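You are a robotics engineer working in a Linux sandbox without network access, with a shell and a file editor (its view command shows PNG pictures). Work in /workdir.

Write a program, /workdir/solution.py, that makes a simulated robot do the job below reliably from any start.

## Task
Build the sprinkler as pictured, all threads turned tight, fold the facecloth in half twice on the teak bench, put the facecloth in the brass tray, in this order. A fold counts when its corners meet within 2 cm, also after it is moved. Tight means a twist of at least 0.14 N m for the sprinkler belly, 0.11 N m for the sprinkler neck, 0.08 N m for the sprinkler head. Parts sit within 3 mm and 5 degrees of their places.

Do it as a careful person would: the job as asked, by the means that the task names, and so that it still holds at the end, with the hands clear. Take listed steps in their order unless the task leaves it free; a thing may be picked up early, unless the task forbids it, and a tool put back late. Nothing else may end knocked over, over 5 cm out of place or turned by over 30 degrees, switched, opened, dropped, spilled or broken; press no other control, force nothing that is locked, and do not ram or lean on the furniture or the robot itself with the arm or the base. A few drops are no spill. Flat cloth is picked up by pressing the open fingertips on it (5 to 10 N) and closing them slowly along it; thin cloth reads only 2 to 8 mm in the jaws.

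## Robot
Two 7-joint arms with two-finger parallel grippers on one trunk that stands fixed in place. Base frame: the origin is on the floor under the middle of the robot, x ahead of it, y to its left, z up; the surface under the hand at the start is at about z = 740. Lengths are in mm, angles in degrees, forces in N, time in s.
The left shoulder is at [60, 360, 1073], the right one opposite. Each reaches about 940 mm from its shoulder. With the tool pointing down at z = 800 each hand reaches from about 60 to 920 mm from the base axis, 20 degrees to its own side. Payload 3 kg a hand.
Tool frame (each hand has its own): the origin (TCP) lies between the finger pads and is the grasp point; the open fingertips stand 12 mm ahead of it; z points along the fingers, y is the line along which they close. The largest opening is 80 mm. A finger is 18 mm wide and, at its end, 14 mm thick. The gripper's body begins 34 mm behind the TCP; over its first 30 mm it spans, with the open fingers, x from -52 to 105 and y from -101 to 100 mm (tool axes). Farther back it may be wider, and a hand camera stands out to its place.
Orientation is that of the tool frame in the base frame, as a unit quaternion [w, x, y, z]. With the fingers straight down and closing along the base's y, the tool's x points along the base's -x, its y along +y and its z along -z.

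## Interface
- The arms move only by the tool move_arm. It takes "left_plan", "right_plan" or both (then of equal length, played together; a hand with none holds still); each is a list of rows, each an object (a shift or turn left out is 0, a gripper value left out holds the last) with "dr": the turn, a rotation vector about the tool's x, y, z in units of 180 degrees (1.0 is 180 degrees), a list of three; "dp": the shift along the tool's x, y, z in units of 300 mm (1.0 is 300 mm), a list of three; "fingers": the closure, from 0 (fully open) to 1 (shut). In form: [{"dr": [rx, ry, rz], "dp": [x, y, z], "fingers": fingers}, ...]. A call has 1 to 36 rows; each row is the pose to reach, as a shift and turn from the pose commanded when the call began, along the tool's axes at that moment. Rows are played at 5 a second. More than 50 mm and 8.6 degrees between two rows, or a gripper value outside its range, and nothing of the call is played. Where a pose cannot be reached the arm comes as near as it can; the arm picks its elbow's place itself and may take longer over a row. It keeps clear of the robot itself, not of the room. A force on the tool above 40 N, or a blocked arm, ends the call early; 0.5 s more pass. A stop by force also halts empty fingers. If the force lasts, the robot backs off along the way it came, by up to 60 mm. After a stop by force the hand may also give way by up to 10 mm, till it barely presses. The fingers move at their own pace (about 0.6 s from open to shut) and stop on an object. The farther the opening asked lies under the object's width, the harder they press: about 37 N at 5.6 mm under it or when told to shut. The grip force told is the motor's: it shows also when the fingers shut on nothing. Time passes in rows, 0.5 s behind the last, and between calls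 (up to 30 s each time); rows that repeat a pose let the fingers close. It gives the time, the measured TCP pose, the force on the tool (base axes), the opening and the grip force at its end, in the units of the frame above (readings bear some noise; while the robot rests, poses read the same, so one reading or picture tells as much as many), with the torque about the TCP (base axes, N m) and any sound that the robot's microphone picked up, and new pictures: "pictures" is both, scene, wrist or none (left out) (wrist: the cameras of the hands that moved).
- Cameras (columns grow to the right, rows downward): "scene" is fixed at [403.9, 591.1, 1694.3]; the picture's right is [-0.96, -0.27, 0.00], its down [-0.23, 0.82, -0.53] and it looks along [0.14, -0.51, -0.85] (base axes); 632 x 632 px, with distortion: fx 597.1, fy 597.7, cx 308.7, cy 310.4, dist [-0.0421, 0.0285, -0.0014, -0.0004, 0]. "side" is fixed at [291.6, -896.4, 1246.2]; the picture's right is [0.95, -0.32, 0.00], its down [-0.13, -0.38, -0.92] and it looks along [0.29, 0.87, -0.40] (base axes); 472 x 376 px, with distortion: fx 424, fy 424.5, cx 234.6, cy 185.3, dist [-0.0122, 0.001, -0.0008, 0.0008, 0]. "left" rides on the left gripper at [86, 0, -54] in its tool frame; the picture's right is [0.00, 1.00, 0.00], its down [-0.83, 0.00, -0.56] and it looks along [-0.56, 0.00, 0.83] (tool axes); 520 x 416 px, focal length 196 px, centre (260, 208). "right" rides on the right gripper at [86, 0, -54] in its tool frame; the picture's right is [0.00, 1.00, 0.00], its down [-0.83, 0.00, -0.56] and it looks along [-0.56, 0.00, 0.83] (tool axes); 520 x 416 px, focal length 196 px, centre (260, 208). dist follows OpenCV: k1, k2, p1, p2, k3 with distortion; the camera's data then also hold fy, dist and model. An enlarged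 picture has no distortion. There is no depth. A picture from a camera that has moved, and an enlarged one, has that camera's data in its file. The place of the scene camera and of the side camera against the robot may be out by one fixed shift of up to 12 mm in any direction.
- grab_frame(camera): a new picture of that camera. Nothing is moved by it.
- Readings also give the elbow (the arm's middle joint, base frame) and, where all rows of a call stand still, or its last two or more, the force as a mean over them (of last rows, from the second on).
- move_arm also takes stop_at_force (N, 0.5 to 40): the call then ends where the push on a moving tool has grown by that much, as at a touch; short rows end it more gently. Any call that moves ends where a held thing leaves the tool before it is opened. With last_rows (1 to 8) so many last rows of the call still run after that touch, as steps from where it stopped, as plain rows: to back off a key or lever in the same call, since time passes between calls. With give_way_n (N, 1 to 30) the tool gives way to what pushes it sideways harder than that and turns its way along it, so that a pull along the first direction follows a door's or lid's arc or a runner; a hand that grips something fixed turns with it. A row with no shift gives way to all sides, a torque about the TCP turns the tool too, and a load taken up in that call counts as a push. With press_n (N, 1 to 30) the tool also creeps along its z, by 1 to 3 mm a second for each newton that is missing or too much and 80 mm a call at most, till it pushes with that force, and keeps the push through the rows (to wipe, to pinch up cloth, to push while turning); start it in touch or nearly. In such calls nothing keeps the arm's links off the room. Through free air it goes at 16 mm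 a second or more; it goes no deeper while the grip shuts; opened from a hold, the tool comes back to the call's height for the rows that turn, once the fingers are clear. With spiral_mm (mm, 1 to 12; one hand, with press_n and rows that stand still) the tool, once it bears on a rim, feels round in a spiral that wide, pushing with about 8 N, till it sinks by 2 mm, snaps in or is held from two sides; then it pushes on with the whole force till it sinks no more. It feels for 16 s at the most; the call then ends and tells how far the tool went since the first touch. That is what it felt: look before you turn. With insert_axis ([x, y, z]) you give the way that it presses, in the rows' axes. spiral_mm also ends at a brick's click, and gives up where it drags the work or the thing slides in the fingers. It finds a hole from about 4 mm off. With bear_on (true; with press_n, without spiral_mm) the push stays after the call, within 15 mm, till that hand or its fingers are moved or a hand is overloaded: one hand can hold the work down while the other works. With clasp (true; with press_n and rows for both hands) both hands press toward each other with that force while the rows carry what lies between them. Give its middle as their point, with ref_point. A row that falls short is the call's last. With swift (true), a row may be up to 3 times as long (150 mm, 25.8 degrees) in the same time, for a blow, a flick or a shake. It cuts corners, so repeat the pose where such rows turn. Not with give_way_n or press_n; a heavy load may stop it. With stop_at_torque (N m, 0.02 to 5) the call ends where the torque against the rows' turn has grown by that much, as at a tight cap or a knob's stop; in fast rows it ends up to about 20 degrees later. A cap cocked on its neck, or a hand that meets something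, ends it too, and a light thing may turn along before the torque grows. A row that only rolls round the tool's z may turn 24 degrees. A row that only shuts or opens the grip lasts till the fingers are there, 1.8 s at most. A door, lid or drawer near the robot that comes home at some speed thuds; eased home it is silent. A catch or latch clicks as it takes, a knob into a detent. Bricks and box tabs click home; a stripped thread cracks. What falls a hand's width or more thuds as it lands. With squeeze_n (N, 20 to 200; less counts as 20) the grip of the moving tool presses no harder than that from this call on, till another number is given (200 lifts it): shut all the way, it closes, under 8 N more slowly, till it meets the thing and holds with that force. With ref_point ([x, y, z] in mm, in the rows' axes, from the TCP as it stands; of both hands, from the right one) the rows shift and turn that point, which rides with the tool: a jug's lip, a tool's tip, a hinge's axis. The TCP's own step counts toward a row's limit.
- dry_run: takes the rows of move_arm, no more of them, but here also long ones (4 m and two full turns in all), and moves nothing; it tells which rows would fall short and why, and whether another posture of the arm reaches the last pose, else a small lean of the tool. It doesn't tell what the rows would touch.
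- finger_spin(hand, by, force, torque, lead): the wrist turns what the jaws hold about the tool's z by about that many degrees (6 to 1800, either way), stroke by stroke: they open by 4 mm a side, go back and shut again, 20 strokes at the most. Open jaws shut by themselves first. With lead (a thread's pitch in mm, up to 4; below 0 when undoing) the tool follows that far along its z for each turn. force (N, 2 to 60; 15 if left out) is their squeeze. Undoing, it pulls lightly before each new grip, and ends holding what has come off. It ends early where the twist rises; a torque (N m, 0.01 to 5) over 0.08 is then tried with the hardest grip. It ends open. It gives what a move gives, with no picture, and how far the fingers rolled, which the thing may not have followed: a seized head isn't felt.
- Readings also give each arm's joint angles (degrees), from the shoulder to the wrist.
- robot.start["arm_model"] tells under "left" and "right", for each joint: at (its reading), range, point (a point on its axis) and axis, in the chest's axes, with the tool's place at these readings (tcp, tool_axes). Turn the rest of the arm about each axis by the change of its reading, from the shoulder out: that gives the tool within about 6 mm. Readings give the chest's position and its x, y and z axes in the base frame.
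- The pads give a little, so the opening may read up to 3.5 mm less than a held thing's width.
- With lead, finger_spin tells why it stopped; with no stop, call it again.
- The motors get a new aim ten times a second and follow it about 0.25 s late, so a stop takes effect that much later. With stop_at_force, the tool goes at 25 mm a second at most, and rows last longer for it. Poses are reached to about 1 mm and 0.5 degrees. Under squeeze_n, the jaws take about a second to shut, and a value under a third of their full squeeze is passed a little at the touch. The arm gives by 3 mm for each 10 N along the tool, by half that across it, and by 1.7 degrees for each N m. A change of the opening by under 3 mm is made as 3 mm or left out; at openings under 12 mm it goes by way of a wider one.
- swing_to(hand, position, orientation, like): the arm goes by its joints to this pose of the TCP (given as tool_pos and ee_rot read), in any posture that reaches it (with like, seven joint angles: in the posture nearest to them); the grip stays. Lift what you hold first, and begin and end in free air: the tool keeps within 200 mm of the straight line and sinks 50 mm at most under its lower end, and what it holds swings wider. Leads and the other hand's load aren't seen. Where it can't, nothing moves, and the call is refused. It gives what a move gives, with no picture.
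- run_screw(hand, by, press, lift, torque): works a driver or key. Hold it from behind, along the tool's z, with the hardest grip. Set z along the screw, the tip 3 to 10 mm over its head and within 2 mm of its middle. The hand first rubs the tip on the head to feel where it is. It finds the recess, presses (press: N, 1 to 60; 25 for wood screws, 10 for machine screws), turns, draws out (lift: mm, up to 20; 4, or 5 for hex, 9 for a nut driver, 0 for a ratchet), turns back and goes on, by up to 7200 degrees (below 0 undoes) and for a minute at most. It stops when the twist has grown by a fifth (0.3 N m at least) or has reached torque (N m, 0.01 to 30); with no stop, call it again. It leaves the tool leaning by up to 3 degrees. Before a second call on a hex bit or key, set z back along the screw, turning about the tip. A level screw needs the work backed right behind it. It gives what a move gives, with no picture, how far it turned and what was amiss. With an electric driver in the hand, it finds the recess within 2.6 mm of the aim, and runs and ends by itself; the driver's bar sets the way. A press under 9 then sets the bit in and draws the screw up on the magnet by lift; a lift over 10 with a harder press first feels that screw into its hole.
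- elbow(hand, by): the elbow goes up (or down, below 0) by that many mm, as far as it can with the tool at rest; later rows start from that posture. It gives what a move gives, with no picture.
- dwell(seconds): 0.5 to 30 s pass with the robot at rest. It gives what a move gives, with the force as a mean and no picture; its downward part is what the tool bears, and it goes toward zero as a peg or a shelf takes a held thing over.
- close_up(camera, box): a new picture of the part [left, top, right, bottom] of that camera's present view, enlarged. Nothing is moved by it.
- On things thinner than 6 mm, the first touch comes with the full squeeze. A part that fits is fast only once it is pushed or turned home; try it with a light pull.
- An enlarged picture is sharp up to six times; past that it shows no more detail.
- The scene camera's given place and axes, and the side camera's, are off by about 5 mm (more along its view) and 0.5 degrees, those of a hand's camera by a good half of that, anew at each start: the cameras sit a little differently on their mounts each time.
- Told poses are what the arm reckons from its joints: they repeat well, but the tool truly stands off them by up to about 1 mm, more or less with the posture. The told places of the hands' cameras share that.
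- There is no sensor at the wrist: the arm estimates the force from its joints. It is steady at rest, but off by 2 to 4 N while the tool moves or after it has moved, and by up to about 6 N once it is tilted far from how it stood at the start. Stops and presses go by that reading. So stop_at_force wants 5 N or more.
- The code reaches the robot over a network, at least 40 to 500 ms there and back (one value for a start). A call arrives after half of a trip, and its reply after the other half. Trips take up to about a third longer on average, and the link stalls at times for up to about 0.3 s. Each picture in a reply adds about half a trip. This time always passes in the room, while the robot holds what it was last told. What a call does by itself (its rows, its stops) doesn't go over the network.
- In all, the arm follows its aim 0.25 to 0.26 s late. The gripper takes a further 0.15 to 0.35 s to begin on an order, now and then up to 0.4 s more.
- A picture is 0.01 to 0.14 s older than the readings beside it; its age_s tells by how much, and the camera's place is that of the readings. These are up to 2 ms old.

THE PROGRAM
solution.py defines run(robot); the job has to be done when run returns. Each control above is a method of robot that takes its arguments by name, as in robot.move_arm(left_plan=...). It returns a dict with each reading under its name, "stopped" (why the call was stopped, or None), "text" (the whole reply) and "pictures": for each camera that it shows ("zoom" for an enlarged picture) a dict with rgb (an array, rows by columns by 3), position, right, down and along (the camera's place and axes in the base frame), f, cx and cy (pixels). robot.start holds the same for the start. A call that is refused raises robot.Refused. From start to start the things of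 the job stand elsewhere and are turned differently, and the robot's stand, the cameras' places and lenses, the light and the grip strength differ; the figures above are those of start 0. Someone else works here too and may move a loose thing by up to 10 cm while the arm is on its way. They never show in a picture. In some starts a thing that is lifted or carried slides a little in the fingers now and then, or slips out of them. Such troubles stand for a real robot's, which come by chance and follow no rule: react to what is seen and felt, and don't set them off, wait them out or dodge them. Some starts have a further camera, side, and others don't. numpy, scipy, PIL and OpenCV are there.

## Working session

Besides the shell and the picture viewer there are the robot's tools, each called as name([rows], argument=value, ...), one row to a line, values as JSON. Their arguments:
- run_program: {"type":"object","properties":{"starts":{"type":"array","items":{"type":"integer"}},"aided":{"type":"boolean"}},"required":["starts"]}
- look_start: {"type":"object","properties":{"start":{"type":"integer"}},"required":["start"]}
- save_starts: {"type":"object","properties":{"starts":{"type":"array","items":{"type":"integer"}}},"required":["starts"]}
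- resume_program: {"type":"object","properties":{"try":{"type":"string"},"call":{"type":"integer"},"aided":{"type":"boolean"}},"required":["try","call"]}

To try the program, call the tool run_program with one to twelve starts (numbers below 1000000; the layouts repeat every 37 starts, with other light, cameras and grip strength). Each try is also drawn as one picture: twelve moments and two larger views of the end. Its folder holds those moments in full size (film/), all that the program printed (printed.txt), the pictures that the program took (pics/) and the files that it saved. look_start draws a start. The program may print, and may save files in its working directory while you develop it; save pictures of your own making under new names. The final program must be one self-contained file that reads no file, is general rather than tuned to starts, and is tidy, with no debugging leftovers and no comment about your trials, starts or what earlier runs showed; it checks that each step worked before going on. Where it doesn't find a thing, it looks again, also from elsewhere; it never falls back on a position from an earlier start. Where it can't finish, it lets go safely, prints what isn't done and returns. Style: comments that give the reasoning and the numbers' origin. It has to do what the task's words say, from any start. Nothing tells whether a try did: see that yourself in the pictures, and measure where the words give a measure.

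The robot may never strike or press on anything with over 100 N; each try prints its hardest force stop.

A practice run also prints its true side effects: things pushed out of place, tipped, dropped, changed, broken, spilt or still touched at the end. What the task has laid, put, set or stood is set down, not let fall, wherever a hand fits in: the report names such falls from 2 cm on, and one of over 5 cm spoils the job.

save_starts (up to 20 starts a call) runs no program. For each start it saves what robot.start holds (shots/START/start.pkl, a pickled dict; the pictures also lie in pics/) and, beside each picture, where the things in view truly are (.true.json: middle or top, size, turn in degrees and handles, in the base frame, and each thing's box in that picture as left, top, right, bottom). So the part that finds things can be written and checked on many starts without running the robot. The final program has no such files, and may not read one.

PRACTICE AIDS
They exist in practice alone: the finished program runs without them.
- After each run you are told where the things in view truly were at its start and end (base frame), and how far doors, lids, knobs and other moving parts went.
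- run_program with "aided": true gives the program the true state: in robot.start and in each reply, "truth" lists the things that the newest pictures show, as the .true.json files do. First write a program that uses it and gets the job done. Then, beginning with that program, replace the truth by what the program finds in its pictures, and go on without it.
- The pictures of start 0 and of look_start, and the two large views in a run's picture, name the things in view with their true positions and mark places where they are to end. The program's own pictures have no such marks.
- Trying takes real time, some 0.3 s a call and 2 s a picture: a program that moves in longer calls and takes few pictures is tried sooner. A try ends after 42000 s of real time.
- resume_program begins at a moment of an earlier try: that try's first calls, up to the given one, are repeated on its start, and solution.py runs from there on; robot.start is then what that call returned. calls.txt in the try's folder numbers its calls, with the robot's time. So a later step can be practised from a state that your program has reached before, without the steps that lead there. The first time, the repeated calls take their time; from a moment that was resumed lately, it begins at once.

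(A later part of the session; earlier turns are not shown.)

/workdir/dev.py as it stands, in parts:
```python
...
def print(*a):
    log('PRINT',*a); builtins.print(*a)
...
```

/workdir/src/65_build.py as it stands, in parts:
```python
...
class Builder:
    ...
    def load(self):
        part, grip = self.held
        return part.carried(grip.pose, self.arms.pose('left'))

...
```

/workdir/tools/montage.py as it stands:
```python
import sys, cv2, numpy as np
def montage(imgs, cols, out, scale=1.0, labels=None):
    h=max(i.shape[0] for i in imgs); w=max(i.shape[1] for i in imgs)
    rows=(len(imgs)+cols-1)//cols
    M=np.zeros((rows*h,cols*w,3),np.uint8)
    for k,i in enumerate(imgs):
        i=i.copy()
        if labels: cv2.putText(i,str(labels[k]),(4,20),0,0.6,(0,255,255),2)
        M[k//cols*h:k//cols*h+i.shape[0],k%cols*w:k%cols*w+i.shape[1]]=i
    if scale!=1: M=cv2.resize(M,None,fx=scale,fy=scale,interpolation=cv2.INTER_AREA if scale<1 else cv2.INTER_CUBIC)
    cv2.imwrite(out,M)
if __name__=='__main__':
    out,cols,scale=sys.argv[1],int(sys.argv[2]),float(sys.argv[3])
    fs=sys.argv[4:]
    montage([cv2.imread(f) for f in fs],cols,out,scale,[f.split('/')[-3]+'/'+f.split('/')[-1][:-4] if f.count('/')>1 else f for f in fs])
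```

View /workdir/v/a.png

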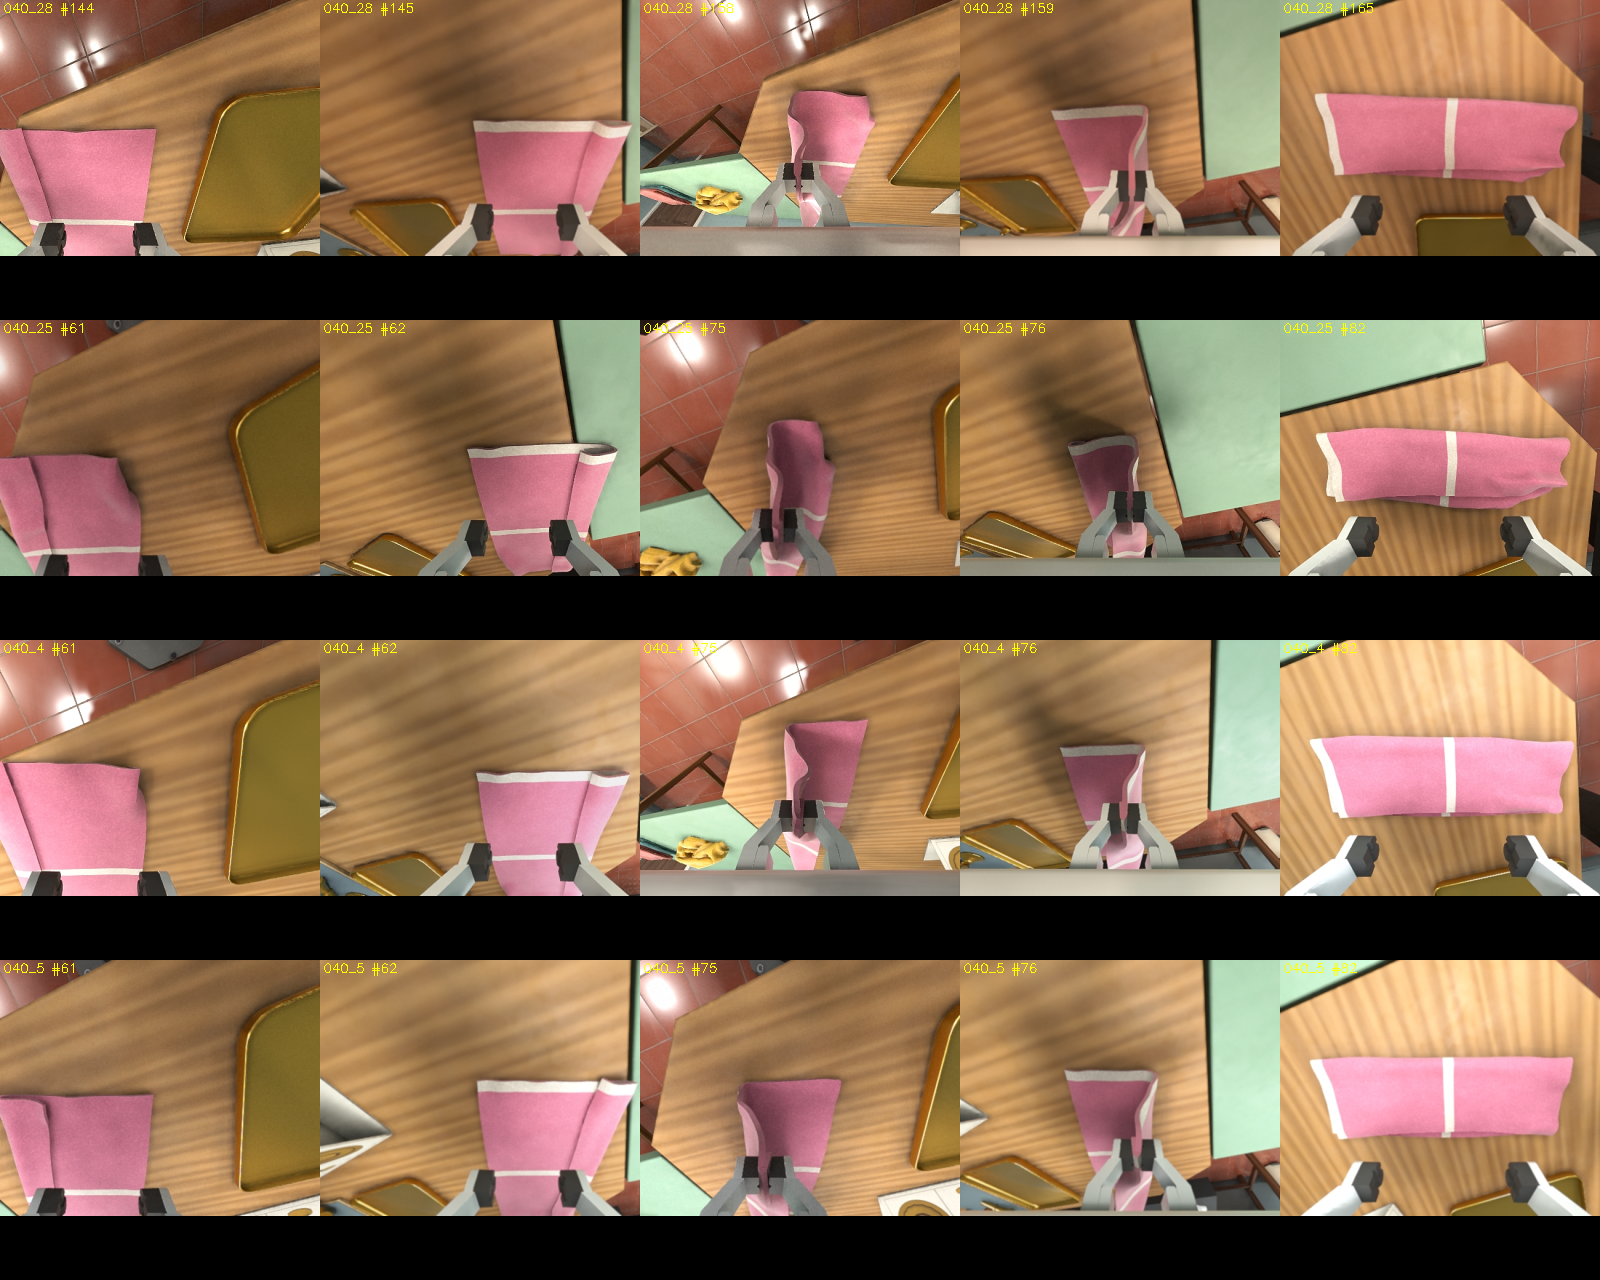

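```bash
cd /workdir && cat tools/env.py; cat src/08_chain.py; python - <<'E'
import pickle,numpy as np
for run,calls in (('040_start4',range(62,82)),('040_start28',range(70,87)),('040_start10',range(20,28))):
    st,mv=pickle.load(open(f'runs/{run}/moves.pkl','rb'))
    print(run,[ (t['name'],np.round(t.get('top',t.get('centre'))).tolist()) for t in st['truth'] if 'bench' in t['name']])
    for n,name,kw,r in mv:
        if n in calls: print(n,name[:5],'L',np.round(r['left_joint angles']).astype(int),np.round(r['left_elbow']).astype(int),'R',np.round(r['right_joint angles']).astype(int),np.round(r['right_elbow']).astype(int))
E
```

```text
import glob
for _f in sorted(glob.glob('/workdir/src/*.py')): exec(compile(open(_f).read(),_f,'exec'))
import pickle, json, sys, time
sys.path.insert(0,'/workdir/tools')
from montage import montage
SH={s.name:s for s in (FOOT,BELLY,THIMBLE,NECK,COLLAR,HEAD)}
def shots(run,mount=None):
    out=[]
    for rec in pickle.load(open(f'/workdir/runs/{run}/shots.pkl','rb')):
        tag,p,png,T=rec[:4]
        p=dict(p,rgb=cv2.imdecode(png,1)); out.append((tag,p,T,rec[4] if len(rec)>4 else 80))
    return out
def filepic(n):
    p=json.load(open(n+'.json')); p['rgb']=cv2.imread(n+'.png')[:,:,::-1].copy(); return p
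def overlay(view,parts,S=1,crop=None,col=(255,0,255)):
    im=cv2.resize(view.rgb[:,:,::-1],None,fx=S,fy=S,interpolation=cv2.INTER_CUBIC)
    fr=cv2.resize(view.free,None,fx=S,fy=S,interpolation=cv2.INTER_NEAREST); im[fr==0]=im[fr==0]*0.6+np.array([80,0,0])
    for p in parts:
        for q in (view.project(p.edges(view.place)[0])+0.5)*S-0.5:
            if np.abs(q).max()<1e4: cv2.circle(im,tuple((q*4).round().astype(int).tolist()),4 if S>1 else 2,col,-1,cv2.LINE_AA,2)
    if crop:
        c=((view.project(parts[0].centre)+0.5)*S); r=parts[0].shape.reach*1.25*view.scale(parts[0].centre)*S
        M=np.array([[1,0,r-c[0]],[0,1,r-c[1]]])*crop/(2*r); im=cv2.warpAffine(im,M,(crop,crop),flags=cv2.INTER_AREA)
    return im
import os
exec(open('/workdir/dev.py').read().split("def log(")[0])
def log(*a): print(*map(fmt,a))
class _S: truth={}
SPY=_S()
def pics(run):
    d=sorted(glob.glob(f'/workdir/runs/{run}*'))[0] if not run.startswith('/') else run; out={}
    fs=sorted([f for f in glob.glob(d+'/pics/*.png') if not os.path.basename(f).startswith('000_')],key=lambda f:int(os.path.basename(f).split('_')[0]))
    for f,(n,p,T,w) in zip(fs,pickle.load(open(d+'/shots.pkl','rb'))): out[n]=(dict(p,rgb=cv2.imread(f)[:,:,::-1].copy()),T,w)
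    return out
def mosaic(P,ns,m):
    ps=[P[n][0] for n in ns]; rgb=np.vstack([np.hstack([ps[0]['rgb'],ps[1]['rgb']]),np.hstack([ps[2]['rgb'],ps[3]['rgb']])])
    return View({**ps[0],'rgb':rgb},m,80)
def mount_of(run):
    import re
    l=[x for x in open(glob.glob(f'/workdir/runs/{run}*')[0]+'/log.txt') if 'mount' in x][-1]
    a,b=re.findall(r'\[([^\]]*)\]',l)[:2]; f=lambda s:[float(x) if x not in('-','') else 0 for x in s.split(' ')]
    return np.r_[f(a),np.radians(f(b))]

def survey_views(run,k=0):
    P=pics(run); N=list(P); m=mount_of(run); i=[j for j,n in enumerate(N) if P[n][0]['f']<200][k]
    SPY.truth=P[N[i+12]][1]
    return [View(P[N[i]][0],m,80)]+[mosaic(P,N[i+1+4*j:i+5+4*j],m) for j in range(3)]


# ---------------------------------------------------------------- the arms' joints and links
# Balls that fill the links, measured from pictures: the joint that they count from (0 is the
# shoulder's), two (joint's axis, distance) steps from it, and the radius. The forearm bows out
# to one side of the wrist.
LINK_BALLS = [
    (2, (2, 50), (3, 0), 62), (3, (3, 55), (4, 0), 58), (3, (3, -55), (4, 0), 58),  # elbow
    (4, (4, 310), (5, 0), 60), (4, (4, 230), (5, 0), 60), (4, (4, 160), (5, -50), 50),  # forearm
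    (4, (4, 85), (5, -85), 42), (4, (4, 0), (5, -82), 54), (4, (4, 0), (5, -30), 54),
    (4, (4, 0), (5, 8), 52), (6, (6, 140), (5, 0), 52), (6, (6, 90), (5, 0), 50),  # wrist
    (6, (6, 35), (5, 0), 52)]


class Chain:
    """One arm's kinematics, from the model that the robot tells. Angles are in degrees."""

    def __init__(self, start, hand):
        model = start['arm_model'][hand]
        chest, turn = np.array(start['chest position']), np.array(start['chest axes'])
        self.mirror = 1 if hand == 'left' else -1  # the right arm is the left one's mirror image
        self.told = np.array(model['at'], float)
        self.low, self.high = np.array(model['range'], float).T
        self.points = chest + np.array([*model['point'], model['tcp']]) @ turn
        self.axes = unit(np.array(model['axis']) @ turn)
        self.tool = (np.array(model['tool_axes']) @ turn).T

    def forward(self, joints):
        """A point on each joint's axis and, last, the TCP; the joints' axes; the tool's axes."""
        turns = Rotation.from_rotvec(self.axes * (joints - self.told)[:, None], degrees=True).as_matrix()
        points, axes, turn = self.points.copy(), self.axes.copy(), np.eye(3)
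        for k in range(7):
            axes[k] = turn @ self.axes[k]
            turn = turn @ turns[k]
            points[k + 1] = points[k] + turn @ (self.points[k + 1] - self.points[k])
        return points, axes, turn @ self.tool

    def track(self, joints, poses):
        """The joints at each of these near poses, or None if one is out of reach.

        The robot, too, turns its joints as little as it can, which sets where the elbow goes.
        """
        postures = []
        low, high = np.minimum(self.low + 3, joints - 1), np.maximum(self.high - 3, joints + 1)
        for pose, wanted in zip(poses, axes_of(poses)):
            for _ in range(6):
                points, axes, tool = self.forward(joints)
                miss = np.r_[(pose[:3] - points[7]) / 300, np.cross(tool.T, wanted.T).sum(0) / 2]
                if norm(miss) < 0.005:
                    break
                slopes = np.c_[np.cross(axes, points[7] - points[:7]) / 300, axes]
                step = slopes @ np.linalg.solve(slopes.T @ slopes + 1e-4 * np.eye(6), miss)
                joints = joints + np.degrees(step)
            if norm(miss) > 0.005 or (joints < low).any() or (joints > high).any():
                return None
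            postures.append(joints)
        return postures

    def balls(self, joints):
        """The links as balls: their centres and radii."""
        points, axes, _ = self.forward(joints)
        centres = [points[joint] + self.mirror * (axes[first] * far + axes[second] * aside)
                   for joint, (first, far), (second, aside), _ in LINK_BALLS]
        return np.array(centres), np.array([ball[3] for ball in LINK_BALLS])
040_start4 [('teak bench', [683.0, 28.0, 740.0])]
63 move_ L [ 23  70  64  81 -64  69  77] [ 317  173 1148] R [ -15   35   13  105  -11   41 -159] [ 305 -406 1285]
64 move_ L [ 24  73  63  78 -65  66  77] [ 314  164 1131] R [ -15   35   13  105  -11   41 -159] [ 305 -406 1285]
65 move_ L [ 27  78  59  75 -68  61  77] [ 311  153 1097] R [ -15   35   13  105  -11   41 -159] [ 305 -406 1284]
66 move_ L [ 27  78  59  75 -68  61  77] [ 311  152 1097] R [ -15   35   13  105  -11   41 -159] [ 305 -406 1284]
67 move_ L [ 27  78  59  76 -68  60  77] [ 311  153 1098] R [ -15   35   13  105  -11   41 -159] [ 305 -406 1284]
68 move_ L [ 27  78  59  76 -68  60  77] [ 312  153 1098] R [ -14   37   10  105  -15   40 -158] [ 310 -406 1278]
69 move_ L [ 27  78  59  76 -68  60  77] [ 312  153 1098] R [ -13   45    9  103  -17   34 -156] [ 336 -410 1240]
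70 move_ L [ 27  78  59  76 -68  60  77] [ 312  153 1098] R [ -13   45    9  103  -17   34 -156] [ 337 -410 1239]
71 move_ L [ 27  78  59  76 -68  60  77] [ 312  153 1098] R [ -13   45    9  102  -17   35 -156] [ 337 -411 1239]
72 move_ L [ 12  54  76  90 -62  63  78] [ 304  227 1244] R [ -22   18   20  100   -6   63 -164] [ 230 -398 1350]
73 move_ L [ -3  51  80 103 -64  60  74] [ 319  292 1260] R [ -16   25   20   92   -9   64 -154] [ 264 -390 1327]
74 move_ L [ 37  73  62  61 -63  69  70] [ 267  113 1127] R [ -26   31   15  108  -11   43 -165] [ 275 -443 1304]
77 move_ L [ 32  77  58  71 -65  65  76] [ 295  135 1102] R [ -18   42   12  107  -14   33 -159] [ 324 -426 1254]
78 move_ L [ 32  77  58  71 -65  65  76] [ 294  134 1102] R [ -18   42   12  107  -14   32 -160] [ 324 -426 1254]
79 move_ L [ 28  69  65  74 -62  73  76] [ 297  150 1154] R [ -21   29   16  110  -11   43 -162] [ 277 -418 1310]
80 move_ L [-79  62 107 115 -58  92  40] [ 188  610 1241] R [ -21   29   16  110  -11   43 -162] [ 277 -418 1310]
81 move_ L [-79  62 107 115 -58  92  40] [ 188  609 1241] R [ -8  -2   5 142 -20  46 -61] [ 129 -362 1392]
040_start28 [('teak bench', [783.0, 78.0, 740.0])]
70 move_ L [ 11  -4 -11 120  -1  64   0] [ 121  364 1394] R [  34  -39   -3  127   -2   92 -107] [ -49 -439 1371]
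71 move_ L [ 11  -4 -11 120  -1  64   0] [ 121  364 1394] R [  36  -40   -3  128   -2   92 -112] [ -51 -447 1368]
72 move_ L [ 11  -4 -11 120  -1  64   0] [ 121  364 1394] R [   7   46  -26   76   21   63 -166] [ 340 -361 1241]
73 move_ L [ 32  24   9 112  -8  23  11] [ 227  240 1327] R [   7   46  -26   76   20   63 -166] [ 340 -360 1241]
74 move_ L [ 48  33  10 100 -10  28  27] [ 211  174 1295] R [   7   46  -26   76   20   63 -166] [ 340 -360 1241]
76 move_ L [53 50  5 77 -4 53 48] [ 233  121 1213] R [   7   46  -26   76   20   63 -166] [ 340 -360 1241]
78 move_ L [52 56  6 70 -4 52 47] [ 241  111 1181] R [   7   46  -26   76   20   63 -166] [ 340 -361 1241]
79 move_ L [53 64  6 66 -4 48 47] [ 248  101 1139] R [   7   46  -26   76   20   63 -166] [ 340 -361 1241]
80 move_ L [53 64  5 66 -4 48 47] [ 248  101 1138] R [   7   46  -26   76   20   63 -166] [ 340 -361 1241]
81 move_ L [52 64  6 66 -3 47 47] [ 248  102 1139] R [   7   46  -26   76   20   63 -166] [ 340 -361 1241]
82 move_ L [52 64  6 66 -3 47 47] [ 248  101 1138] R [   7   46  -26   76   20   63 -166] [ 340 -361 1241]
83 move_ L [52 56  6 70 -3 51 47] [ 243  111 1180] R [   7   46  -26   76   20   63 -166] [ 340 -361 1241]
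84 move_ L [ 40  21  10 104  -5  38  17] [ 196  229 1339] R [  12   47  -25   64   21   60 -158] [ 343 -334 1235]
86 move_ L [52 42 10 82 -9 52 28] [ 217  139 1255] R [   5   47  -26   76   21   61 -168] [ 344 -369 1234]
040_start10 [('teak bench', [683.0, 128.0, 740.0])]
20 move_ L [  6  -4  -6 120  -1  64   1] [ 121  362 1394] R [ 16  41  -6 108   7  34  84] [ 322 -293 1257]
21 move_ L [  6  -4  -6 120  -1  64   1] [ 121  362 1394] R [ 14  10 -10  78   2  92  82] [ 195 -341 1370]
22 move_ L [  6  -4  -6 120  -1  64   1] [ 121  362 1394] R [ 55 -47  -6 132  -5  95 -83] [ -34 -508 1348]
23 move_ L [  6  -4  -6 120  -1  64   1] [ 121  362 1394] R [ 60 -49  -7 132  -5  96 -90] [ -24 -523 1343]
24 move_ L [  6  -4  -6 120  -1  64   1] [ 121  362 1394] R [  35   36  -50  104   33   56 -175] [ 283 -282 1298]
25 elbow L [  6  -4  -6 120  -1  64   0] [ 121  362 1394] R [  12   27  -24  106   14   50 -163] [ 271 -347 1322]
26 move_ L [ 28  11  16 133  -9  16  15] [ 173  276 1368] R [  12   27  -24  106   14   50 -163] [ 271 -347 1322]
27 move_ L [ 45  21  17 120 -15  20  36] [ 178  211 1339] R [  12   27  -24  106   14   50 -163] [ 271 -347 1322]
```

```bash
cd /workdir && python - <<'E'
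import pickle,numpy as np
for run,calls in (('040_start4',range(0,62)),):
    st,mv=pickle.load(open(f'runs/{run}/moves.pkl','rb'))
    print(st['left_joint angles'],st['left_tool_pos']); last=None
    for n,name,kw,r in mv:
        q=np.round(r['left_joint angles']).astype(int)
        if n in calls and (last is None or np.abs(q-last).max()>3): print(n,name[:5],'L',q,np.round(r['left_elbow']).astype(int),np.round(r['left_tool_pos']).astype(int)); last=q
E
cat tools/reach.py; cat src/40_bench.py | sed -n 1,153p
```

```text
[29.1, -2.0, 4.8, 132.7, 0.2, 49.3, 33.8] [478.4, 78.8, 996.6]
1 move_ L [ 29 -28 -15 150  -8  57 -73] [   3  416 1390] [ 432  267 1040]
3 move_ L [ 20 -27  -6 151  -3  56 -26] [  -4  391 1392] [ 433  267 1039]
7 move_ L [ 10  -4  -9 120  -1  64   1] [ 122  363 1394] [ 590  360 1093]
24 move_ L [ 34  18  14 123 -10  19  20] [ 193  247 1349] [ 482 -111  940]
25 move_ L [ 50  29  14 107 -14  26  37] [ 187  174 1309] [ 366 -273  930]
27 move_ L [ 61  62  15  61 -21  45  20] [ 195   73 1152] [ 344 -409  841]
29 move_ L [ 70  65   1  58 -25  40  50] [ 166   56 1131] [ 355 -421  819]
30 move_ L [ 71  75   0  50 -25  39  50] [ 167   51 1077] [ 356 -422  758]
33 move_ L [ 71  65   0  59 -25  38  50] [ 166   57 1133] [ 358 -422  822]
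34 move_ L [ 44  14  13 114  -5  34  24] [ 160  238 1359] [ 426 -189 1020]
36 move_ L [ 40  81  63  62 -70  68  61] [ 257  100 1088] [ 291 -380  795]
50 move_ L [ 11  56  79  86 -63  68  72] [ 311  230 1237] [ 390 -299 1064]
53 move_ L [ -3  53  81 102 -65  60  74] [ 325  291 1251] [ 404 -235 1027]
54 move_ L [ 36  74  63  62 -65  67  71] [ 271  116 1124] [ 353 -382  871]
57 move_ L [ 44  85  58  53 -76  45  73] [ 241   89 1057] [ 328 -446  795]
59 move_ L [ 40  75  62  60 -73  52  74] [ 256  103 1119] [ 329 -445  905]
60 move_ L [ 32  69  65  66 -60  77  70] [ 282  134 1152] [ 351 -339  899]
# offline: runs the Folder's choreography on a fake robot that only tracks the joints. usage: reach.py [layouts] [D along]
exec(open('/workdir/tools/lay.py').read().split("if __name__")[0])
def probe(*a): pass
def log(*a): pass
DA=float(sys.argv[2]) if len(sys.argv)>2 else 50
class FA:
    def __init__(s,room):
        s.room=room; s.chain=CH; s.p={h:pose_at(S0[h+'_tool_pos']) for h in HANDS}; s.q={h:CH[h].told.copy() for h in HANDS}; s.w={h:80 for h in HANDS}; s.robot=s; s.worst={}; s.pts=room.obstacles(); s.tag=''; s.reply={h+k:0 for h in HANDS for k in('_finger_force','_contact_force')}
    def dwell(s,**k): pass
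    def pose(s,h): return s.p[h].copy()
    def joints(s,h): return s.q[h]
    def width(s,h): return s.w[h]
    def note(s,k,v):
        import inspect
        if v<s.worst.get(k,(1e9,))[0]: s.worst[k]=(round(v),'/'.join([f.function for f in inspect.stack(0) if f.function in dir(Folder) and f.function not in('go','spread_out')][:2]),*s.p['left'][:3].round().astype(int).tolist(),*s.p['right'][:3].round().astype(int).tolist())
    def glide(s,ways,**k):
        if 'stop_at_force' in k:
            a=np.array([s.p[h] for h in HANDS]); b=np.array([ways[h][0] for h in HANDS]); d0=norm((a[0]-a[1])[:3]); d1=norm((b[0]-b[1])[:3]); t=(d1-40-d0)/(d1-d0)
            s.move_all({h:[p] for h,p in zip(HANDS,a+(b-a)*t)}); return False
        s.move_all(ways); return True
    def move_all(s,ways,opening=None,**k):
        hands=list(ways); pts=np.array([[s.p[h],*ways[h]] for h in hands]).swapaxes(0,1)
        for st in steps_through(pts,40,10):
            for h,p in zip(hands,st):
                q=CH[h].track(s.q[h],p[None])
                if q is None: s.note('FAIL '+h,-norm(backed(p,207)[:3]-SHOULDER[h])); s.worst['q']=(0,s.q[h].round().tolist(),p.round().tolist())
                else: s.q[h]=q[0]
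                s.p[h]=p; s.note('reach '+h,800-norm(backed(p,207)[:3]-SHOULDER[h]))
                s.note('link',s.room.ball_gap(*CH[h].balls(s.q[h]),s.pts))
                if p[2]>800: s.note('hand',s.room.gap(p,40,s.pts))
            B=[CH[h].balls(s.q[h]) for h in HANDS]
            B=[(np.vstack([c,s.p[h][:3]+np.array([[0,-65,-65],[0,65,-65],[65,0,-70]])@axes_of(s.p[h]).T]),np.r_[r,42,42,45]) for (c,r),h in zip(B,HANDS)]
            s.note('arms',(spatial.distance.cdist(B[0][0],B[1][0])-B[0][1][:,None]-B[1][1]).min())
    def move(s,h,*w,**k): s.move_all({h:w},**k)
    def feel(s,h,*w,**k): s.move(h,*[at_height(x,max(x[2],755)) for x in w]); return False
    def grip(s,*a,**k): pass
    def raise_elbow(s,h): pass
    def play(s,*a,**k): return True
    def unwind(s,h): s.q[h]=CH[h].track(CH[h].told,steps_through([pose_at(S0[h+'_tool_pos']),s.p[h]]))[-1]; s.note('unwound',0)
def check(*a): pass
class F2(Folder):
    def holds(s,h): return False
    def pinch(s,h,*a): s.arms.w[h]=a[2].least+1; Folder.pinch(s,h,*a); return True
    def find_tail(s,*k): return s.strip_edge()
    def pick_up(s):
        s.go('right',pose_at((s.front+300,s.end+230,1100),pitch=15)); s.take_corner('right',Corner(np.array([s.front+350,s.end+200,740]),36,1),[130]); s.arms.move('right',leaned('right',pose_at((s.front+310,s.end+170,1260),s.arms.pose('right')[3])))
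    def inspect(s,edge,h):
        try: Folder.inspect(s,edge,h)
        except AttributeError: pass
        return edge
    def corner_near(s,h,spot,reach,ways): return Corner(s.trail_line().at(DA,100) if reach==150 else spot,np.mean(ways),1)
class FE:
    def closer(s,*a): return None
    def whole(s,*a): return None
for k in (map(int,sys.argv[1].split(',')) if len(sys.argv)>1 and sys.argv[1]!='all' else range(37)):
    R=ROOMS[k]; A=FA(R); F=F2(A,FE(),R); find_tray=lambda v:R.layout.tray; F.calibrated=True
    try:
        F.spread_out(); F.put_in_tray(F.fold_across(F.fold_lengthwise())); F.let_go()
    except Mishap as e:
        import traceback; print('MISHAP',e,[f.name for f in traceback.extract_tb(e.__traceback__)][1:])
    lim={'reach left':15,'reach right':15,'link':40,'hand':35,'arms':50}
    print(k,{a:b for a,b in A.worst.items() if b[0]<lim.get(a,1)})


# ---------------------------------------------------------------- the bench and what stands on it
# Hues as log(red / green) and log(blue / green). The teak's own is measured in each picture,
# and the others count from it, which takes out the colour of the light.
TEAK_HUE = np.array([0.29, -0.44])
BOARD_HUE = np.array([-0.40, 0.45])
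PAPER_HUE = np.array([-0.26, 0.35])
BOARD_TOP, TRAY_FLOOR, TRAY_RIM = BENCH + 10, BENCH + 4, BENCH + 18
BOARD_SIZE, TRAY_SIZE = (300, 220), (280, 210)
BENCH_LENGTH = 1295.0
LEAFLET_WIDTH = 420.0
LEAFLET_SECTION = np.array([(0, 0), (134, 265), (193, 0)], float)  # depth and height of the easel


def likeness(hue, wanted, spread=0.11):
    return np.exp(-0.5 * (norm(hue - wanted) / spread) ** 2)


def commonest(hues, guess):
    """The peak of these hues that lies nearest to a guess."""
    for reach in (0.2, 0.12, 0.08):
        near = hues[norm(hues - guess) < reach]
        guess = np.median(near, axis=0) if len(near) > 50 else guess
    return guess


def tint(view):
    """The picture's hues, counted from the teak's."""
    return view.hue - commonest(view.hue[::4, ::4].reshape(-1, 2), TEAK_HUE)


class Oblong:
    """A level rectangle."""

    def __init__(self, centre, yaw, size):
        self.centre, self.yaw, self.half = np.array(centre, float), yaw, np.array(size) / 2
        self.axes = np.array([heading(yaw), heading(yaw + 90)])

    def local(self, points):
        return (points - self.centre) @ self.axes.T

    def outside(self, points):
        """How far points lie outside, seen from above; below 0 they are inside."""
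        return (np.abs(self.local(points)) - self.half).max(-1)

    def corners(self, margin=0.0):
        signs = np.array([(-1, -1), (1, -1), (1, 1), (-1, 1)])
        return self.centre + signs * (self.half + margin) @ self.axes

    def rim(self, z):
        corners = self.corners()
        points = np.linspace(corners, np.roll(corners, 1, axis=0), 50).reshape(-1, 3)
        return points * [1, 1, 0] + z * UP


class Chart:
    """A level grid; rows run along x and columns along y."""

    def __init__(self, low, high, step):
        self.step = step
        self.x, self.y = (np.arange(low[k], high[k], step) for k in (0, 1))

    def points(self, z):
        return np.stack(np.broadcast_arrays(self.x[:, None], self.y, z), -1)

    def draw(self, views, measure, z):
        """A measure of the pictures, as the mean over those that show each cell; else 0."""
        total, count = 0.0, 0.0
        for view in views:
            pixels = view.project(self.points(z))
            shown = view.shows(pixels)
            total = total + shown * sample(np.float32(measure(view)), pixels)
            count = count + shown
        return np.float32(total / np.maximum(count, 1))

    def find_oblong(self, views, measure, size, z, yaws):
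        """Where the measure is high inside such a rectangle and low round it; and how clearly."""
        drawn = self.draw(views, measure, z)
        reach = self.step * int(np.hypot(*size) / 2 / self.step + 8)
        around = Chart([-reach] * 2, [reach + 1] * 2, self.step).points(0.0)
        best = (None, -1.0)
        for yaw in yaws:
            outside = Oblong((0, 0, 0), yaw, size).outside(around)
            kernel = np.float32(-outside * np.exp(-0.5 * (outside / 6) ** 2))
            score = cv2.filter2D(drawn, -1, kernel / np.abs(kernel).sum(),
                                 borderType=cv2.BORDER_CONSTANT)
            i, j = np.unravel_index(score.argmax(), score.shape)
            if score[i, j] > best[1]:
                best = (Oblong((self.x[i], self.y[j], z), yaw, size), score[i, j])
        return best


def find_outline(name, views, measure, size, z, beyond=150.0, least=0.3):
    """Finds a rectangular thing anywhere before the robot: first roughly, then to 1.5 mm."""
    rough, _ = Chart((beyond, -500), (1000, 700), 5.0).find_oblong(
        views, measure, size, z, np.arange(-36, 37, 3))
    reach = max(size) / 2 + 70
    fine, clear = Chart(rough.centre - reach, rough.centre + reach, 1.5).find_oblong(
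        views, measure, size, z, rough.yaw + np.arange(-3, 3.1, 0.75))
    if clear < least:
        raise Mishap(f'the {name} was not seen')
    return fine


def teak_measure(view):
    return likeness(tint(view), 0)


def find_tray(views):
    def measure(view):
        # The brass shows yellow or, where it mirrors a lamp, white; but never bluish and dim.
        hue = tint(view)
        return 1 - 2 * np.maximum(likeness(hue, 0), likeness(hue, BOARD_HUE))
    return find_outline('tray', views, measure, TRAY_SIZE, TRAY_RIM - 4)


class Layout:
    """Where the bench ends, and where the board, the tray and the leaflet are."""

    def __init__(self, views):
        def showing(hue):
            return lambda view: likeness(tint(view), hue) - teak_measure(view)

        self.board = find_outline('board', views, showing(BOARD_HUE),
                                  np.array(BOARD_SIZE) - 6, BOARD_TOP)  # less its bare edge
        self.board.half += 3
        self.tray = find_tray(views)
        # The leaflet leans back, so only the strip along its foot lies where the chart puts it.
        self.leaflet = find_outline('leaflet', views, showing(PAPER_HUE), (30, LEAFLET_WIDTH),
                                    BENCH + 5, beyond=self.board.centre[0] + 160, least=0.15)
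        # The bench stands square to the robot, with a wall at its left end.
        chart = Chart((150, self.board.centre[1] - 400), (800, self.board.centre[1] + 700), 2.0)
        teak = chart.draw(views, lambda view: 2 * teak_measure(view) - 1, BENCH)
        rise = ndimage.gaussian_filter1d(teak.mean(1), 2, order=1)
        self.front = chart.x[(rise * (chart.x < self.board.centre[0] - 120)).argmax()]
        fall = ndimage.gaussian_filter1d(teak[chart.x > self.front].mean(0), 3, order=1)
        self.wall = chart.y[(fall * (chart.y > self.board.centre[1] + 200)).argmin()]

    def floor(self, points):
        """The height of the surface under these points."""
        return np.select([self.tray.outside(points) < 0, self.board.outside(points) < 0],
                         [TRAY_RIM, BOARD_TOP], BENCH)

    def solids(self):
        """Points along the edges of the board and the tray, and all over the leaflet."""
        depth, height = np.vstack([np.linspace(a, b, 16) for a, b in
                                   zip(LEAFLET_SECTION, LEAFLET_SECTION[1:])]).T[..., None]
        front = at_height(self.leaflet.centre, BENCH) - self.leaflet.half[0] * self.leaflet.axes[0]
        section = front + depth * self.leaflet.axes[0] + height * UP
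        along = np.linspace(-1, 1, 24)[:, None, None] * (LEAFLET_WIDTH / 2 + 8) * self.leaflet.axes[1]
        return np.vstack([self.board.rim(BOARD_TOP), self.tray.rim(TRAY_RIM),
                          (section + along).reshape(-1, 3)])
```

```bash
cd /workdir && python tools/p.py 4 400 400 040_start10:130,132,139,144,153,156,159,160 040_start28:123,132,75,85
```

```text
(no output)
```

View /workdir/v/a.png

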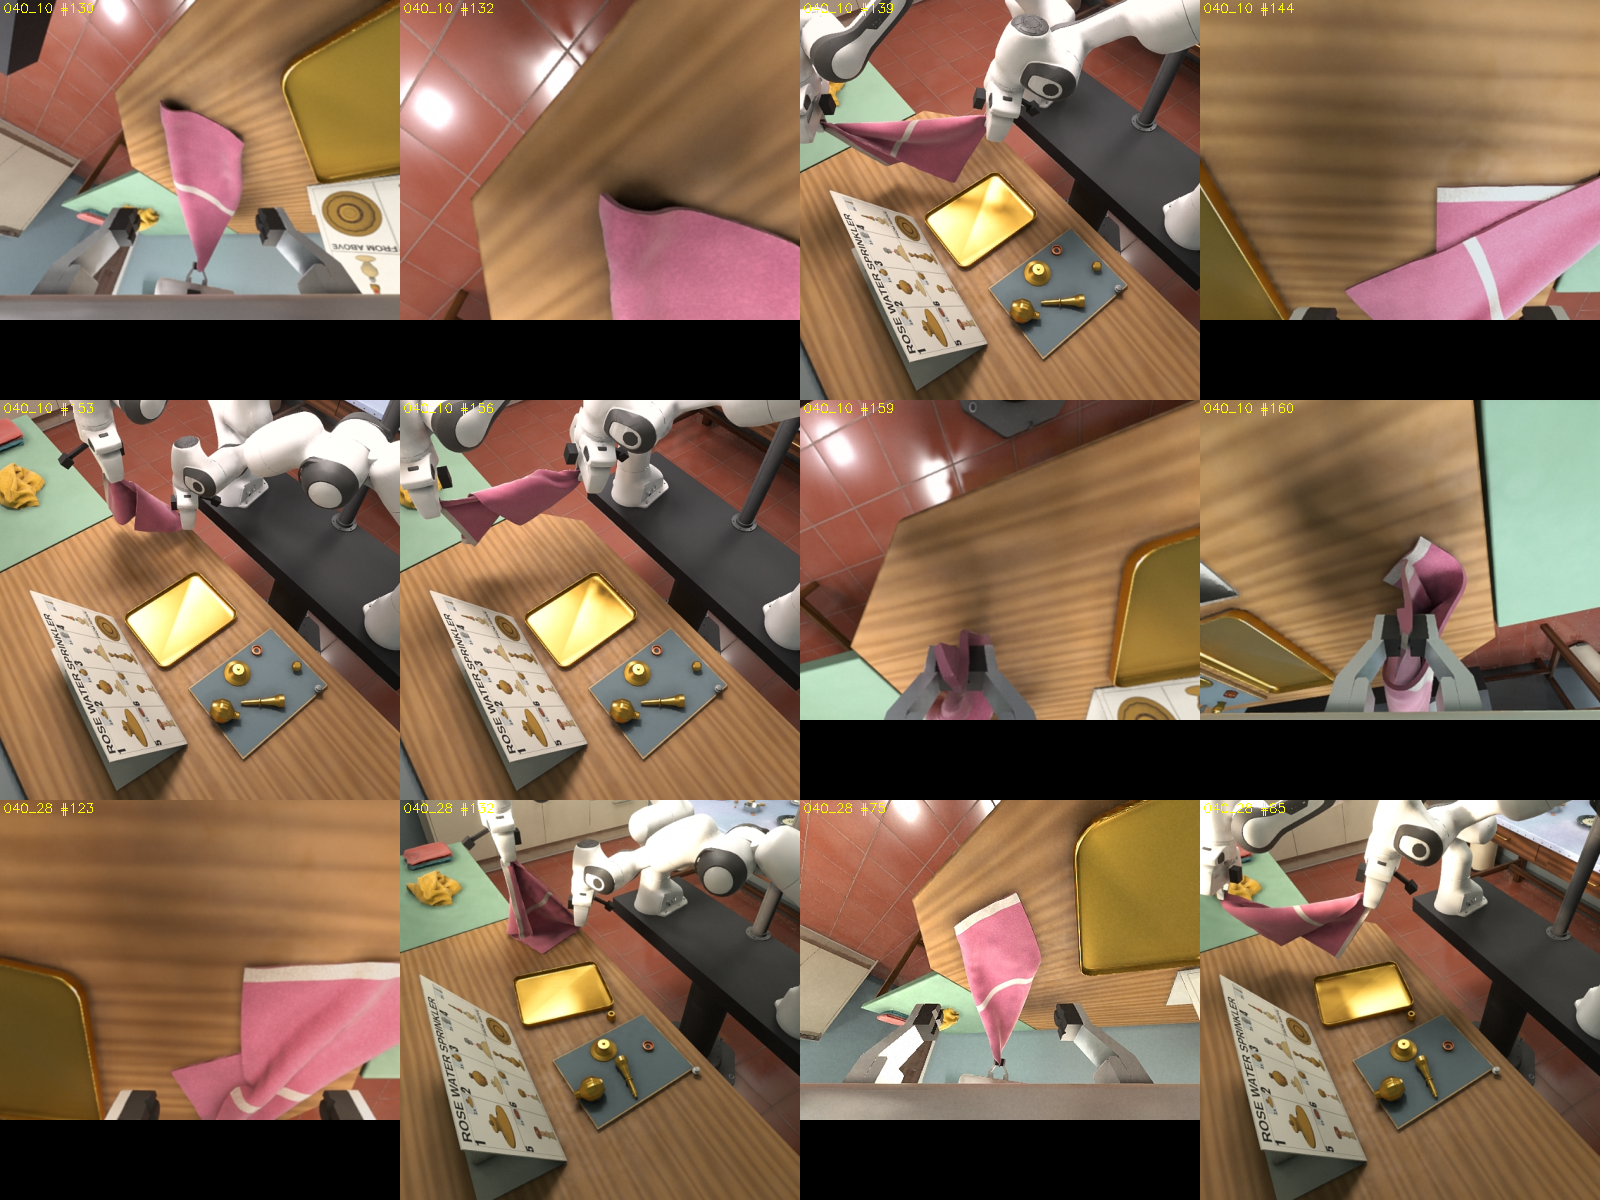

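```bash
cd /workdir && for d in runs/03[4578]_start*; do echo -n "$(basename $d): "; grep -h "  tail \[" $d/log.txt | awk '{print $(NF-4)"/"$(NF-1)"/"$NF}' | head -7 | tr '\n' ' '; echo; done | cut -c1-170; cat src/20_view.py | sed -n 60,116p
```

```text
034_start10: 355.6/0.98/0.58 396.5/0.97/0.98 388/0.95/0.98 398/0.97/0.98 
034_start11: 394/0.98/0.99 392.1/0.98/0.96 390.4/0.97/0.82 395.5/0.98/0.98 
034_start16: 
034_start23: 397.1/0.99/0.98 396/0.99/0.96 
034_start24: 396.8/0.99/0.98 388.3/0.97/0.94 
034_start25: 396/0.99/0.98 393.5/0.98/0.9 
034_start28: 396.3/0.99/0.97 
034_start3: 396.2/0.98/0.99 
034_start34: 
034_start35: 394.1/0.99/0.98 379.9/0.99/0.82 
034_start4: 394.4/0.98/0.98 394.7/0.98/0.98 
034_start5: 395.6/0.98/0.97 392.1/0.99/0.96 
035_start10: 397.8/0.98/0.99 394.4/0.97/0.96 
035_start11: 393.8/0.98/0.97 393.7/0.98/0.96 
035_start16: 396.4/0.98/0.97 385.9/0.98/0.89 
035_start23: 394.9/0.97/0.98 394.2/0.97/0.98 
035_start24: 396.8/0.98/0.97 395.4/0.97/0.98 
035_start25: 396.7/0.98/0.99 395.2/0.98/0.98 
035_start28: 395.4/0.97/0.98 380.3/0.9/0.84 
035_start3: 394.7/0.99/0.98 395.1/0.98/0.98 396.1/0.98/0.98 379.8/0.87/0.96 
035_start35: 393.2/0.98/0.97 387.7/0.97/0.96 
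035_start4: 395.4/0.98/0.98 388.6/0.97/0.97 
035_start5: 395.6/0.98/0.97 393.2/0.97/0.97 
035_start9: 
037_start10: 397.8/0.97/0.98 394/0.96/0.98 395.6/0.98/0.97 
037_start11: 394.8/0.98/0.98 376.5/0.9/0.96 387.8/0.97/0.97 
037_start16: 394.2/0.98/0.96 393.2/0.98/0.9 
037_start23: 395.1/0.97/0.98 394.6/0.97/0.97 
037_start24: 
037_start25: 397.6/0.98/0.98 393.7/0.97/0.97 395.9/0.98/0.98 396.5/0.98/0.96 
037_start28: 396.3/0.98/0.98 390.2/0.98/0.84 
037_start3: 
037_start35: 394.4/0.98/0.98 392.8/0.98/0.97 466.9/0.02/0.01 
037_start4: 395.4/0.98/0.98 391.2/0.98/0.98 
037_start5: 394/0.98/0.97 380.7/0.91/0.97 385.9/0.97/0.97 387/0.97/0.97 357/0.98/0.45 328.9/0.94/0.9 
037_start9: 396.2/0.98/0.98 
038_start10: 
038_start25: 
038_start28: 
038_start3: 
038_start4: 
038_start5: 
            local = (np.array(list(itertools.product(*block.T))) - CAMERA_PLACE) @ CAMERA_AXES
            pixels = self.centre + self.f * local[:, :2] / np.maximum(local[:, 2:], 5.0)
            cv2.fillConvexPoly(free, cv2.convexHull(pixels.astype(np.int32)), 0)
        free[[0, -1]] = free[:, [0, -1]] = 0
        return free

    def remount(self, mount):
        """Corrects the told pose by a shift (mm) and a turn (radians) in the camera's axes."""
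        self.place = self.told_place + self.told_axes @ mount[:3]
        self.axes = self.told_axes @ Rotation.from_rotvec(mount[3:]).as_matrix()

    def project(self, points):
        local = (points - self.place) @ self.axes
        return self.centre + self.f * local[..., :2] / np.maximum(local[..., 2:], 1.0)

    def rays(self, pixels):
        flat = (pixels - self.centre) / self.f
        return unit(flat @ self.axes[:, :2].T + self.axes[:, 2])

    def on_level(self, pixels, z):
        rays = self.rays(pixels)
        return self.place + rays * (z - self.place[2]) / np.minimum(rays[..., 2:], -1e-3)

    def shows(self, pixels):
        return sample(self.free, pixels) > 0

    def scale(self, point):
        """Pixels to the mm at that point."""
        return self.f / ((point - self.place) @ self.axes[:, 2])


class Eyes:
    """Takes pictures with the hands' cameras."""

    def __init__(self, arms):
        self.arms = arms
        self.mount = {hand: np.zeros(6) for hand in HANDS}

    def whole(self, hand):
        picture = self.arms.robot.grab_frame(camera=hand)['pictures'][hand]
        return View(picture, self.mount[hand], self.arms.width(hand))

    def closer(self, hand, points, tiles=1):
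        """An enlarged picture that holds these points, put together from tiles by tiles."""
        pose = self.arms.pose(hand)
        local = ((points - pose[:3]) @ axes_of(pose) - CAMERA_PLACE) @ CAMERA_AXES
        pixels = CAMERA_SIZE / 2 + CAMERA_F * local[:, :2] / np.maximum(local[:, 2:], 1.0)
        # Past six times a picture shows no more. Sizes of 10 by 8 keep the tiles on whole pixels.
        share = np.clip((np.ptp(pixels, axis=0) / CAMERA_SIZE).max(), 1 / 6, 1)
        tile = np.array([10, 8]) * min(np.ceil(share * 52 / tiles), 52 // tiles)
        corner = (pixels.min(0) + pixels.max(0) - tile * tiles) / 2
        corner = np.clip(corner, 0, CAMERA_SIZE - tile * tiles).round()
        pictures = [[self.arms.robot.close_up(
            camera=hand, box=[*map(float, corner + tile * (i, j)), *map(float, corner + tile * (i + 1, j + 1))]
        )['pictures']['zoom'] for i in range(tiles)] for j in range(tiles)]
        rgb = np.vstack([np.hstack([picture['rgb'] for picture in row]) for row in pictures])
        return View({**pictures[0][0], 'rgb': rgb}, self.mount[hand], self.arms.width(hand))
```

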